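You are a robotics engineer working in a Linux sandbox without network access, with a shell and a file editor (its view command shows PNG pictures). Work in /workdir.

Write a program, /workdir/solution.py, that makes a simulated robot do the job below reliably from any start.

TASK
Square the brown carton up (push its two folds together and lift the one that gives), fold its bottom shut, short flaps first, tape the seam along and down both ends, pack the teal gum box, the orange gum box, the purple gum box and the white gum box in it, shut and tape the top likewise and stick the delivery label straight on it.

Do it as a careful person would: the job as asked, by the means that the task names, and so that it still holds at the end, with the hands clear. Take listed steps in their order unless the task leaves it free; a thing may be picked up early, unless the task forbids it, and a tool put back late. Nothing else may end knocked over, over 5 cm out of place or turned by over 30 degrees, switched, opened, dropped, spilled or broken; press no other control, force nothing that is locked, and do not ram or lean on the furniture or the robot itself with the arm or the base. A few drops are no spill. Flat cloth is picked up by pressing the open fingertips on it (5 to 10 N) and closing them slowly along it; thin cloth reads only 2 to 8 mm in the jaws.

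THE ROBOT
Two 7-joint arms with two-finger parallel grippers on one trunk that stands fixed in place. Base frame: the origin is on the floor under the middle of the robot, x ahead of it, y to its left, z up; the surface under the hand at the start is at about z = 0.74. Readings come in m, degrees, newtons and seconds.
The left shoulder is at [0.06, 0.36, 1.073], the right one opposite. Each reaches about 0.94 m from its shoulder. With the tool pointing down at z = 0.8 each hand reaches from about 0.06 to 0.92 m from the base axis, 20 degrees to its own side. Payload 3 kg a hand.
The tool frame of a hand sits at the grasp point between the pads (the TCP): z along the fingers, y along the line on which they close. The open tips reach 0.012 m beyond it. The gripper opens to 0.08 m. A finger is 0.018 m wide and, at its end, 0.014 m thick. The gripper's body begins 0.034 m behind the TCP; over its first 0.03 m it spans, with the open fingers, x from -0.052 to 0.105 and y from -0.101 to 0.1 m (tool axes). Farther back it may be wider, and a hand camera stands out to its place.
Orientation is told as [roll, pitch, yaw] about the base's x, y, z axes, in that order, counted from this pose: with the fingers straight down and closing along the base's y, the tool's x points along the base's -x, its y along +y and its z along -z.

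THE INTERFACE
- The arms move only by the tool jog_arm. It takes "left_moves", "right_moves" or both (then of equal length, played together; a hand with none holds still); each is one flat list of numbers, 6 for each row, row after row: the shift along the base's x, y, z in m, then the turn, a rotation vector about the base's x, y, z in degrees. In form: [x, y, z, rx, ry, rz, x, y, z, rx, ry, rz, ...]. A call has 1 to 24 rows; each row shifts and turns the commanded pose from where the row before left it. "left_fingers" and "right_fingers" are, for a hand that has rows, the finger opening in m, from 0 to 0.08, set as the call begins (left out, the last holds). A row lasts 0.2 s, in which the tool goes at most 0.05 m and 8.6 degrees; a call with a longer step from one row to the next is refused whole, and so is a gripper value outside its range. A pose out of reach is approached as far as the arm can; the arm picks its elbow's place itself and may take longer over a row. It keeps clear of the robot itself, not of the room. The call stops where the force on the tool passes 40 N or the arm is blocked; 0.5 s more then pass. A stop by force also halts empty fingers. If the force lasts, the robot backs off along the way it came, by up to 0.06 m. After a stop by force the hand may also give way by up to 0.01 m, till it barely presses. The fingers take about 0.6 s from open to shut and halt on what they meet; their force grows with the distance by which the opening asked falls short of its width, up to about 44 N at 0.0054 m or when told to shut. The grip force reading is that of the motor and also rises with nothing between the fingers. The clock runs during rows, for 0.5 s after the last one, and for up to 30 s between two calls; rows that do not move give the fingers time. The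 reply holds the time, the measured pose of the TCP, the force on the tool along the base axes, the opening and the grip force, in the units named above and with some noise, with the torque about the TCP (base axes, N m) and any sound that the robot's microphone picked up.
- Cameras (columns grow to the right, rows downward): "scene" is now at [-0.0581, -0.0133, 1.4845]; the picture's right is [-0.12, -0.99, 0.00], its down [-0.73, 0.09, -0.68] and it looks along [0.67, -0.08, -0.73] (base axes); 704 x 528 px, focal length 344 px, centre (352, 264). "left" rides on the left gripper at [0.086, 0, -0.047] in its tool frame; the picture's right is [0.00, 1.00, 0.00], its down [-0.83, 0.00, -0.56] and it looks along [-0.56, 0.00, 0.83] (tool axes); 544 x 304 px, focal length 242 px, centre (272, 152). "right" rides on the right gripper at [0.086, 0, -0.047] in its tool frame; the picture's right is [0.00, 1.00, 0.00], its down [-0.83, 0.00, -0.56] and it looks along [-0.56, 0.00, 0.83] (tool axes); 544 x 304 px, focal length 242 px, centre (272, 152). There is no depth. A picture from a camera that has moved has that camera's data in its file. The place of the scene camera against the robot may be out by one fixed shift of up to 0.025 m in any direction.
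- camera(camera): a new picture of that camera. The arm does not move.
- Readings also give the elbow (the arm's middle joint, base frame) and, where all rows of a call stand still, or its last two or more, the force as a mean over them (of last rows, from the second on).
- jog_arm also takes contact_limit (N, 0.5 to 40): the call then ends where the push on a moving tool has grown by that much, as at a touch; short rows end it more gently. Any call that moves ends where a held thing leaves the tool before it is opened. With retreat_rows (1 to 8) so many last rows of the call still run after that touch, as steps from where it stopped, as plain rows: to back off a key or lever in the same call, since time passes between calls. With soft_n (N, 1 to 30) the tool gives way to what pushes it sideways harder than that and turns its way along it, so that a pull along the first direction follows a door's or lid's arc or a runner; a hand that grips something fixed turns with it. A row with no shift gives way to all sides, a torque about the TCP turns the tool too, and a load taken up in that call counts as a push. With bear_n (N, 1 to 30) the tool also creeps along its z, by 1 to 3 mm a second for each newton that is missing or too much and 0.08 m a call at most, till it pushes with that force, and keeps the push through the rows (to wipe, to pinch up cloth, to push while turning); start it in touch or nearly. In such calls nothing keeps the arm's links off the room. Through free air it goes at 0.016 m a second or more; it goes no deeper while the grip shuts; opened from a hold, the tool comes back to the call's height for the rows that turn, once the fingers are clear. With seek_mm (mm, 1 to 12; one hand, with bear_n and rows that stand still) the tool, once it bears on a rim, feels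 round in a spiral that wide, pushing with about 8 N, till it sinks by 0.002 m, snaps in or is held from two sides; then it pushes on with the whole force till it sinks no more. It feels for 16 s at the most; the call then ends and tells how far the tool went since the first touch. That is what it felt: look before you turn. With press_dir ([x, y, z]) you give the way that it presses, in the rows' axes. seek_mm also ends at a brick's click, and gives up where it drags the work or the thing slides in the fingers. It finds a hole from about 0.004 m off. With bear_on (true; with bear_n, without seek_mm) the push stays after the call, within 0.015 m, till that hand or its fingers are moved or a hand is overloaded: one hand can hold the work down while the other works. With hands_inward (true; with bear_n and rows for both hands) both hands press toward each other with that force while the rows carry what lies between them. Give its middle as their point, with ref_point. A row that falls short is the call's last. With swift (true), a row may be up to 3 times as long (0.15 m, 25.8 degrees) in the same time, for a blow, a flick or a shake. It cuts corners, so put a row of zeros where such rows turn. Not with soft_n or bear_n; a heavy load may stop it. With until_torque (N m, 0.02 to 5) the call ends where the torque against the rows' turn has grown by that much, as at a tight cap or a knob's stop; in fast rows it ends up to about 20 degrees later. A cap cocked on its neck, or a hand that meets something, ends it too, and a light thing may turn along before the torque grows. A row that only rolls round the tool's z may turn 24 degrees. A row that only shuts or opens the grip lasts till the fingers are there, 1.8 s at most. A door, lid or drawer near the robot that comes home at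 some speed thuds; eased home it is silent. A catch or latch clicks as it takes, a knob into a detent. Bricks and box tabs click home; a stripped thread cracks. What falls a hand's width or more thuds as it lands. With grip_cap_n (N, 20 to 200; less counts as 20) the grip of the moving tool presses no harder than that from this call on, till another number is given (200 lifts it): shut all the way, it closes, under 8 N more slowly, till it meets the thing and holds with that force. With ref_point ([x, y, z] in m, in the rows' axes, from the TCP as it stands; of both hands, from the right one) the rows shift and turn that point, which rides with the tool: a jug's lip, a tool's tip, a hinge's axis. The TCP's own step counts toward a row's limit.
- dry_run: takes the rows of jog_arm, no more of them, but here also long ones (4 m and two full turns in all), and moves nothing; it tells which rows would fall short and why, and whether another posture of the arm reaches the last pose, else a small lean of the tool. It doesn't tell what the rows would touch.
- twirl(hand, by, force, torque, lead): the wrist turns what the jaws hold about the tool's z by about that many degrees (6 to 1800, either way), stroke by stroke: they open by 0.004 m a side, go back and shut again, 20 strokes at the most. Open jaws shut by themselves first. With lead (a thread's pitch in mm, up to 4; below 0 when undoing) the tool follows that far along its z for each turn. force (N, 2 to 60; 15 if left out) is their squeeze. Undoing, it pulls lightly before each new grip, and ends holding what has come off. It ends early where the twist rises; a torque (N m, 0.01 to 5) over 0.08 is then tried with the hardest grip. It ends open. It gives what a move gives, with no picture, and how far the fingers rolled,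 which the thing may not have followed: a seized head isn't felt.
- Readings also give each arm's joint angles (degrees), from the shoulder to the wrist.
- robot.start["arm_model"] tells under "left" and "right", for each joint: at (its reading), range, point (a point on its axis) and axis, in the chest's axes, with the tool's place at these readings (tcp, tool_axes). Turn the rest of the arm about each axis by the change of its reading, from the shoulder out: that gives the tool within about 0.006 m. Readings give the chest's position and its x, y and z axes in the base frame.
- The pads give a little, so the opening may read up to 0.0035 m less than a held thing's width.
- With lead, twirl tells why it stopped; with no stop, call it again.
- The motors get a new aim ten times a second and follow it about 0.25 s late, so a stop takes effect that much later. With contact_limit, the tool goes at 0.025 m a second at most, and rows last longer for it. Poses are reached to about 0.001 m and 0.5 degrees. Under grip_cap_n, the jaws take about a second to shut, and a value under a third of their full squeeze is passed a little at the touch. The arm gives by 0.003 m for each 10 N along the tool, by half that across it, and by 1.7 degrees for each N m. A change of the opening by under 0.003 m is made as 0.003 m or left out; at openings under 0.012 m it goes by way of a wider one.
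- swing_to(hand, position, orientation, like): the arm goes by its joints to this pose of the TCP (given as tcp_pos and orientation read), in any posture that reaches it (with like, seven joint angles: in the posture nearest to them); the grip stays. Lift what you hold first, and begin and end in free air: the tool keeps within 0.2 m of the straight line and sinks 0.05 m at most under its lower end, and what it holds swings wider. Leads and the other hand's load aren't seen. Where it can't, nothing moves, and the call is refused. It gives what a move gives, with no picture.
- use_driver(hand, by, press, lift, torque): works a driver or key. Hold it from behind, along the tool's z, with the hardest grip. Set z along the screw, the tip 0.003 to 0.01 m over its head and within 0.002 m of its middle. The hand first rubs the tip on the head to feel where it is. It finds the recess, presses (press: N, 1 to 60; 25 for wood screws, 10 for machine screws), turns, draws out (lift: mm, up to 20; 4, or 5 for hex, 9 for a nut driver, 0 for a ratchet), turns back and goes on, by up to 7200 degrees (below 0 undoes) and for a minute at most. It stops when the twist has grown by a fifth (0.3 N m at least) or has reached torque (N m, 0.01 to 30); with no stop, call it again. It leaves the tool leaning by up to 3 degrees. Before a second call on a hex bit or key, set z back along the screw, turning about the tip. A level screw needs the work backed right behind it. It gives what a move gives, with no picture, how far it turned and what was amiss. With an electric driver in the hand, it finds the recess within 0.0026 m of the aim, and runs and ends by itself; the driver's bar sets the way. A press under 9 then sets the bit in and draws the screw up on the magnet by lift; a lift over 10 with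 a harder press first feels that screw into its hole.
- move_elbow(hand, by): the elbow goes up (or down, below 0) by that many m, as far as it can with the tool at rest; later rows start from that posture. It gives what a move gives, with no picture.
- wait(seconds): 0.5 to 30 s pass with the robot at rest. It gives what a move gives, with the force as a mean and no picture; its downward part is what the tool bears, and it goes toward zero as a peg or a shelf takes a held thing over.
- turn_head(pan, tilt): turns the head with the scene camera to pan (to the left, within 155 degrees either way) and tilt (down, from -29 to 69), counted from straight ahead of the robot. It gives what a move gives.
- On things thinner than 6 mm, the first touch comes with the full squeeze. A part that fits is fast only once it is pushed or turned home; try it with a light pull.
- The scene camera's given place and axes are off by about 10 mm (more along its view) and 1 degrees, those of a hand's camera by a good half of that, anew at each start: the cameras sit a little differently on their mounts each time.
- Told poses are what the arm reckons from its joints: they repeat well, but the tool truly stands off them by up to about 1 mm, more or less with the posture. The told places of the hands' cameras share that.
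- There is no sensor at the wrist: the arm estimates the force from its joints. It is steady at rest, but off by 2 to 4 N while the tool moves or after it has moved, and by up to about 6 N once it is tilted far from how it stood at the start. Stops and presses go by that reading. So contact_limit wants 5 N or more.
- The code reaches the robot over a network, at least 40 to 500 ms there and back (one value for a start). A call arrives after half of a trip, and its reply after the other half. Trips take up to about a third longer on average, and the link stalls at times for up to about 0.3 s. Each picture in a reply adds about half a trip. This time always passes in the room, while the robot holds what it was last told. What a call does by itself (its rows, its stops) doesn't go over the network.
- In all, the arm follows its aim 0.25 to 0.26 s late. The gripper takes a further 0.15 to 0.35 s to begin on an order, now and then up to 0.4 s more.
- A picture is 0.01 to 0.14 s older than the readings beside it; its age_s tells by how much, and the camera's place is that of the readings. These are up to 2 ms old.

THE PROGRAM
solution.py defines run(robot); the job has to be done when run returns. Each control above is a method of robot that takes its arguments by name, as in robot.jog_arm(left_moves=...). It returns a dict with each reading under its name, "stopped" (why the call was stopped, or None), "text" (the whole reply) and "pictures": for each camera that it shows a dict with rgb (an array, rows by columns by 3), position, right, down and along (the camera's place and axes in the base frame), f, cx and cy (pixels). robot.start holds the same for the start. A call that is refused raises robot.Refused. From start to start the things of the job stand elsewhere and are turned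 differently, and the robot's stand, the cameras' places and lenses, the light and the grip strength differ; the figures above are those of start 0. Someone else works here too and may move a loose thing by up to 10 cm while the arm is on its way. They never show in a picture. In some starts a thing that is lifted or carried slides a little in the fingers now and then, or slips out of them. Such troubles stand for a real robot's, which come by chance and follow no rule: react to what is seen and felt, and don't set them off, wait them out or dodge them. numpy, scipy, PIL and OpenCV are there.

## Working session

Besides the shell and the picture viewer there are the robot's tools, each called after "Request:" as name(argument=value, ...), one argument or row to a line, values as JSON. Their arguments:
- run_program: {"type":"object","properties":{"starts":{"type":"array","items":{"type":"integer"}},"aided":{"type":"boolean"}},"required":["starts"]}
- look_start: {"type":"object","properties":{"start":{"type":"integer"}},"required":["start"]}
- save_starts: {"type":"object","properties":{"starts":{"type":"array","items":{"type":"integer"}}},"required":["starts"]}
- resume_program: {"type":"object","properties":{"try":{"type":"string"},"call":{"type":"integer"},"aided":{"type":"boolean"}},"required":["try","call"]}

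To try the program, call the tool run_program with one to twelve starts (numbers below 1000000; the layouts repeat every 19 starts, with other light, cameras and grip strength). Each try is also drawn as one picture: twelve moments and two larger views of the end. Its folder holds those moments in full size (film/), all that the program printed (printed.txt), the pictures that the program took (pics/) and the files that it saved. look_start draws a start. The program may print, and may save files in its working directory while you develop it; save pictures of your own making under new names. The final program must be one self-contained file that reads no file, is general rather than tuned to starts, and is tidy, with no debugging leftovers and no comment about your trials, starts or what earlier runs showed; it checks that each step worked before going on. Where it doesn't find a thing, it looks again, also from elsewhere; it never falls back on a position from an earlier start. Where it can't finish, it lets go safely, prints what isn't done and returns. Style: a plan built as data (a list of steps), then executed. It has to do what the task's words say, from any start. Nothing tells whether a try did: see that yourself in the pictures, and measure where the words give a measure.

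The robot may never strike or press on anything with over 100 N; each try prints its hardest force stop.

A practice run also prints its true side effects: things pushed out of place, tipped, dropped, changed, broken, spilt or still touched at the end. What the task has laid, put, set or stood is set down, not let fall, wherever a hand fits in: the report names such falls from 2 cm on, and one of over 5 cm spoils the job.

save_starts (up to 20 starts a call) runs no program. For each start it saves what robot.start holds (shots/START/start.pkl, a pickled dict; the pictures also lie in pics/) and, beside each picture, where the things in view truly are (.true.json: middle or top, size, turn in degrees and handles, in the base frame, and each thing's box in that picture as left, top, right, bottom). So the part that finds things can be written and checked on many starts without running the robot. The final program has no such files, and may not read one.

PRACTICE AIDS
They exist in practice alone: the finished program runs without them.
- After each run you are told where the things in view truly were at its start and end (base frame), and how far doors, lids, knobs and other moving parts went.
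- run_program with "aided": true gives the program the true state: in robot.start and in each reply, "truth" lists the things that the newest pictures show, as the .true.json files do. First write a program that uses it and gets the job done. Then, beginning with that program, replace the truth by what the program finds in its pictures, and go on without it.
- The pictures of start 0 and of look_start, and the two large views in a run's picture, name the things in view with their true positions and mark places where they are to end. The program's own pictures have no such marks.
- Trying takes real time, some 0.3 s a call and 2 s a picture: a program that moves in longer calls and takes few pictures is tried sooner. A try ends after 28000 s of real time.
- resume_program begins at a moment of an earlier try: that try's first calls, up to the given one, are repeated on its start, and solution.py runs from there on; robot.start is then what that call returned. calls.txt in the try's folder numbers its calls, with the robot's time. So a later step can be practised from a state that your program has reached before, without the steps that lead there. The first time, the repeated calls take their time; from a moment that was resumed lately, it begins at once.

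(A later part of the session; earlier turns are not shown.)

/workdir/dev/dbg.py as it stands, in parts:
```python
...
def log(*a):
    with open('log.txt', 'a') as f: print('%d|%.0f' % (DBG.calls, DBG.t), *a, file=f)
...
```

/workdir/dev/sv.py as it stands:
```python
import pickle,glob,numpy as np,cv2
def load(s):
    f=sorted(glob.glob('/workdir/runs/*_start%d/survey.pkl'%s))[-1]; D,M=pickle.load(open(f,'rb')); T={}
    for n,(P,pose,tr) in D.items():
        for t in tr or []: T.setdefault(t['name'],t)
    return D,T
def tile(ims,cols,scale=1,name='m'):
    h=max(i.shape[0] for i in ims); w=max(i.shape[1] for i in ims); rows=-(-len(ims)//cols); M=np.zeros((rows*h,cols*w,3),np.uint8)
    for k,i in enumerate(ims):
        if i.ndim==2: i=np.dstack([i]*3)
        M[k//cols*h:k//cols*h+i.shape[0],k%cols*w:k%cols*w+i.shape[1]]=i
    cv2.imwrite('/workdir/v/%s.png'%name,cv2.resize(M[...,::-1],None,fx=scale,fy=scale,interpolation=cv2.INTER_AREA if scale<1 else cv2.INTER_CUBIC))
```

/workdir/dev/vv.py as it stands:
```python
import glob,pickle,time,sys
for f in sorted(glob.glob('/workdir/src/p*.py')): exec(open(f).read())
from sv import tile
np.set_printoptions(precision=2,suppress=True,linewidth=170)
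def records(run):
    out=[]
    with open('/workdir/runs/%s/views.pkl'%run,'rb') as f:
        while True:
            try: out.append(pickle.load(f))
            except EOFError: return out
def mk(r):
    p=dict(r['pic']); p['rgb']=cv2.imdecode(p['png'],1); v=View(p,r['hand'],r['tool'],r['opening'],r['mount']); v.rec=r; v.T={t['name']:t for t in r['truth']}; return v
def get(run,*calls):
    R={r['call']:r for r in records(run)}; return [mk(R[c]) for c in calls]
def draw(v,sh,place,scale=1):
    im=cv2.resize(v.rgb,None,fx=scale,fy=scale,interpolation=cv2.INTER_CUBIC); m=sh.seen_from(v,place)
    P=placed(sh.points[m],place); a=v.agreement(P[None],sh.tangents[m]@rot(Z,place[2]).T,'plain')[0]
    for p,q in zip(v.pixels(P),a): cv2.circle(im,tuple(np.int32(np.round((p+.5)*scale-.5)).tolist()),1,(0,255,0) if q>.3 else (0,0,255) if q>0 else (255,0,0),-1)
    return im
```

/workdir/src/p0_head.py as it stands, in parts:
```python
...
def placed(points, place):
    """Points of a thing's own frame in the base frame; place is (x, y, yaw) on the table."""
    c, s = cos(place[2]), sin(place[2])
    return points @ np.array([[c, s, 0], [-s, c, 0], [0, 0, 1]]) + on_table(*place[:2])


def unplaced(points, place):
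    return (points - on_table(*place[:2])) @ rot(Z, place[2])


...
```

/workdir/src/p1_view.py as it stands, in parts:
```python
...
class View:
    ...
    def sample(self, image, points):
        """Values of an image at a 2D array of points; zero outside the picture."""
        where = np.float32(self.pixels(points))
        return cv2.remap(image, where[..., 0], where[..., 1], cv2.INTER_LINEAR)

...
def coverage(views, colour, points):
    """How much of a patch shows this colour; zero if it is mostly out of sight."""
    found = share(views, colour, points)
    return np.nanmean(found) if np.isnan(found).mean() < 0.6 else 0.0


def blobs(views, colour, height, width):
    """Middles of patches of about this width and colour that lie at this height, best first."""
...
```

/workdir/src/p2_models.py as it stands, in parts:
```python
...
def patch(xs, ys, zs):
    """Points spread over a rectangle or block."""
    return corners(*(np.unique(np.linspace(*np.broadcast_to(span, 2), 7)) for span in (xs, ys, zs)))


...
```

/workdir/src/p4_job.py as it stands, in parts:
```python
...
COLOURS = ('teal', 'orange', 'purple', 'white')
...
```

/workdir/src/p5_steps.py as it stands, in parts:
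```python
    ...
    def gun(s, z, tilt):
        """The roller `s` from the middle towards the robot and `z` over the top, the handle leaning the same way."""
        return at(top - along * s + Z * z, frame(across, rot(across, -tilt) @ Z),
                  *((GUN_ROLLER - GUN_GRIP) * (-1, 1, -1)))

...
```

View /workdir/v/m.png

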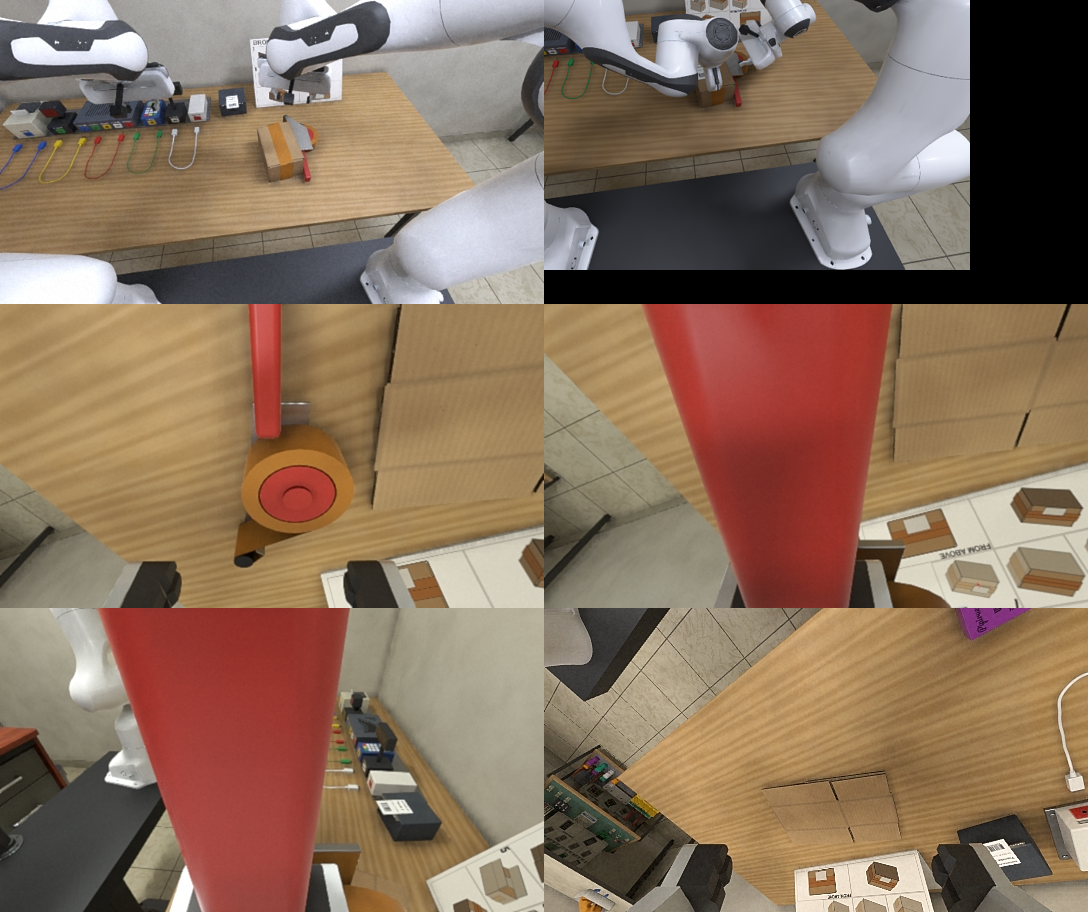

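```bash
cd /workdir/dev
cat > q2.py <<'E'
exec(open('vv.py').read())
R=records('043_start3'); ims=[]
for c,col,h in ((269,'teal',.043),(288,'orange',.043),(305,'purple',.079),(324,'white',.079)):
    V=get('043_start3',c-1,c); pl=V[0].rec['carton']; ims+=[v.rgb for v in V]
    for k in COLOURS:
        b=[unplaced(s,pl)[:2] for s in blobs(V,k,h,.045)]; print(col,k,[x for x in b if (abs(x)<(.1,.07)).all()],[round(coverage(V,k,placed(patch((-0.025, 0.025), (-0.015, 0.015),h)+X*e*.04,pl)),2) for e in (1,-1)])
tile([i[:, 100:444] for i in ims],4,.8)
E
python3 q2.py
```

```text
teal teal [array([ 0.04, -0.  ])] [np.float32(1.0), np.float32(0.0)]
teal orange [] [np.float32(0.0), np.float32(0.0)]
teal purple [] [np.float32(0.0), np.float32(0.0)]
teal white [] [np.float32(0.0), np.float32(0.0)]
orange teal [array([ 0.04, -0.  ])] [np.float32(1.0), np.float32(0.0)]
orange orange [array([-0.04, -0.  ])] [np.float32(0.0), np.float32(0.55)]
orange purple [] [np.float32(0.0), np.float32(0.0)]
orange white [] [np.float32(0.0), np.float32(0.0)]
purple teal [] [np.float32(0.0), np.float32(0.0)]
purple orange [array([-0.05, -0.02])] [np.float32(0.0), np.float32(0.21)]
purple purple [array([ 0.04, -0.  ])] [np.float32(1.0), np.float32(0.0)]
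purple white [] [np.float32(0.0), np.float32(0.0)]
white teal [] [np.float32(0.0), np.float32(0.0)]
white orange [] [np.float32(0.0), np.float32(0.0)]
white purple [array([ 0.04, -0.  ])] [np.float32(1.0), np.float32(0.0)]
white white [array([-0.03, -0.  ])] [np.float32(0.0), np.float32(0.88)]
```

View /workdir/v/m.png

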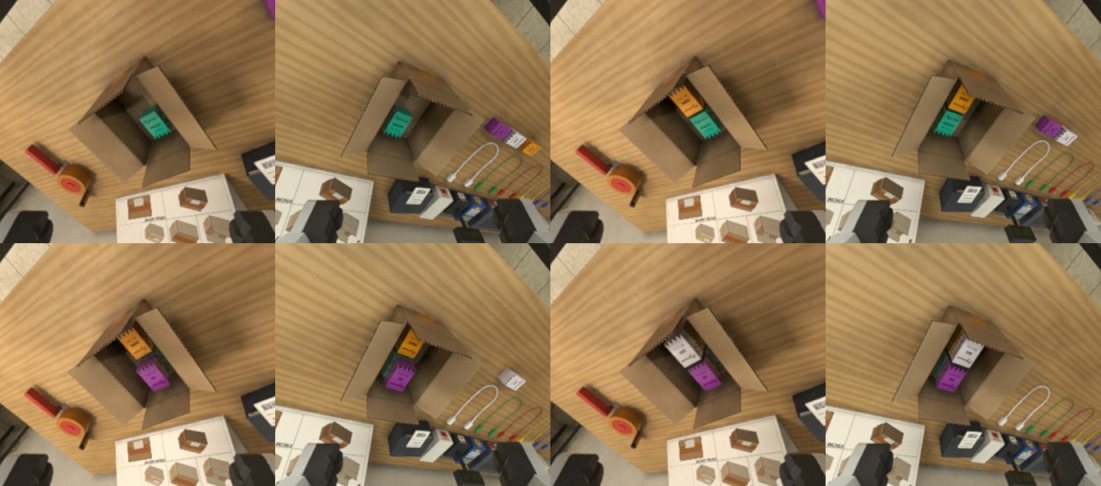

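```bash
cd /workdir/dev; cat > q2.py <<'E'
exec(open('vv.py').read())
import os
def chan(v):
    light = np.log(cv2.GaussianBlur(v.rgb.astype(np.float32), (0, 0), 1) + 8)
    red, blue = light[..., 0] - light[..., 1], light[..., 2] - light[..., 1]
    brown = (v.clear > 0) & (red > 0.08) & (blue < -0.15)
    brown = brown if brown.mean() > 0.1 else v.clear > 0
    return [a - np.median(a[brown]) for a in (red, blue, light.mean(2))]
def st(v,P):
    P=P[None]
    if v.sample(v.clear,P).mean()<.9: return None
    return [np.percentile(v.sample(c,P),(25,50,75)) for c in chan(v)]
for c in (287,288,304,305):
    v,=get('043_start3',c); pl=v.rec['carton']
    print(c,'orange',st(v,placed(patch((-0.02, 0.025), (-0.015, 0.015),.043)-X*.04,pl)))
    print(c,'wall',st(v,placed(patch((-0.05, 0.05), .06*(-1 if v.hand=='left' else 1),(.05,.09)),pl)))
for c in (210,211,408,409):
    v,=get('043_start3',c); pl=v.rec['carton']; print(c,'tape',st(v,placed(patch((-0.07, 0.07), (-0.01, 0.01),.16 if c<300 else .1),pl)))
for run in sorted(os.listdir('../runs')):
    if run[:3] in('044','042'):
        out=[]
        for r in records(run)[:8]:
            v=mk(r); t=v.T.get('orange gum box')
            if t:
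                s=st(v,placed(patch((-.015,.015),(-.025,.025),.036),(*t['centre'][:2],t['yaw'])))
                if s: out.append([s[0][1],s[1][1]])
        print(run,np.array(out).T.round(2).tolist().__repr__()[:0],np.array(out).min(0),np.array(out).max(0))
E
python3 q2.py
```

```text
287 orange [array([0.18, 0.2 , 0.21]), array([-0.56, -0.53, -0.47]), array([-0.26, -0.19, -0.07])]
287 wall [array([-0.02, -0.  ,  0.  ]), array([-0.01, -0.  ,  0.01]), array([-0.8 , -0.73, -0.68])]
288 orange [array([0.2 , 0.22, 0.23]), array([-1.17, -1.06, -0.79]), array([-0.55, -0.43, -0.39])]
288 wall [array([-0.02,  0.01,  0.05]), array([-0.08, -0.  ,  0.06]), array([-0.98, -0.82, -0.51])]
304 orange [array([0.18, 0.19, 0.21]), array([-0.55, -0.5 , -0.4 ]), array([-0.27, -0.21, -0.1 ])]
304 wall [array([0.01, 0.02, 0.03]), array([0.03, 0.04, 0.05]), array([-0.87, -0.76, -0.66])]
305 orange [array([0.21, 0.23, 0.23]), array([-1.14, -1.  , -0.75]), array([-0.56, -0.5 , -0.43])]
305 wall [array([-0.01,  0.03,  0.07]), array([-0.06,  0.02,  0.09]), array([-1.  , -0.86, -0.62])]
210 tape [array([0.18, 0.19, 0.19]), array([-0.35, -0.32, -0.28]), array([-0.23, -0.21, -0.11])]
211 tape [array([0.2 , 0.21, 0.21]), array([-0.45, -0.44, -0.42]), array([-0.4 , -0.37, -0.23])]
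408 tape [array([0.18, 0.19, 0.19]), array([-0.33, -0.3 , -0.28]), array([-0.29, -0.19, -0.15])]
409 tape [array([0.2 , 0.21, 0.21]), array([-0.47, -0.45, -0.43]), array([-0.45, -0.36, -0.27])]
042_start12  [ 0.06 -1.5 ] [ 0.21 -0.59]
042_start3  [ 0.08 -1.48] [ 0.19 -0.17]
044_start1  [ 0.06 -1.53] [ 0.19 -0.11]
044_start15  [ 0.16 -1.11] [ 0.2  -0.61]
044_start16  [-0.06 -1.46] [0.21 0.15]
044_start18  [ 0.07 -1.59] [ 0.2  -0.44]
044_start4  [ 0.18 -1.44] [ 0.19 -0.87]
044_start9  [ 0.17 -1.33] [ 0.2  -1.02]
```

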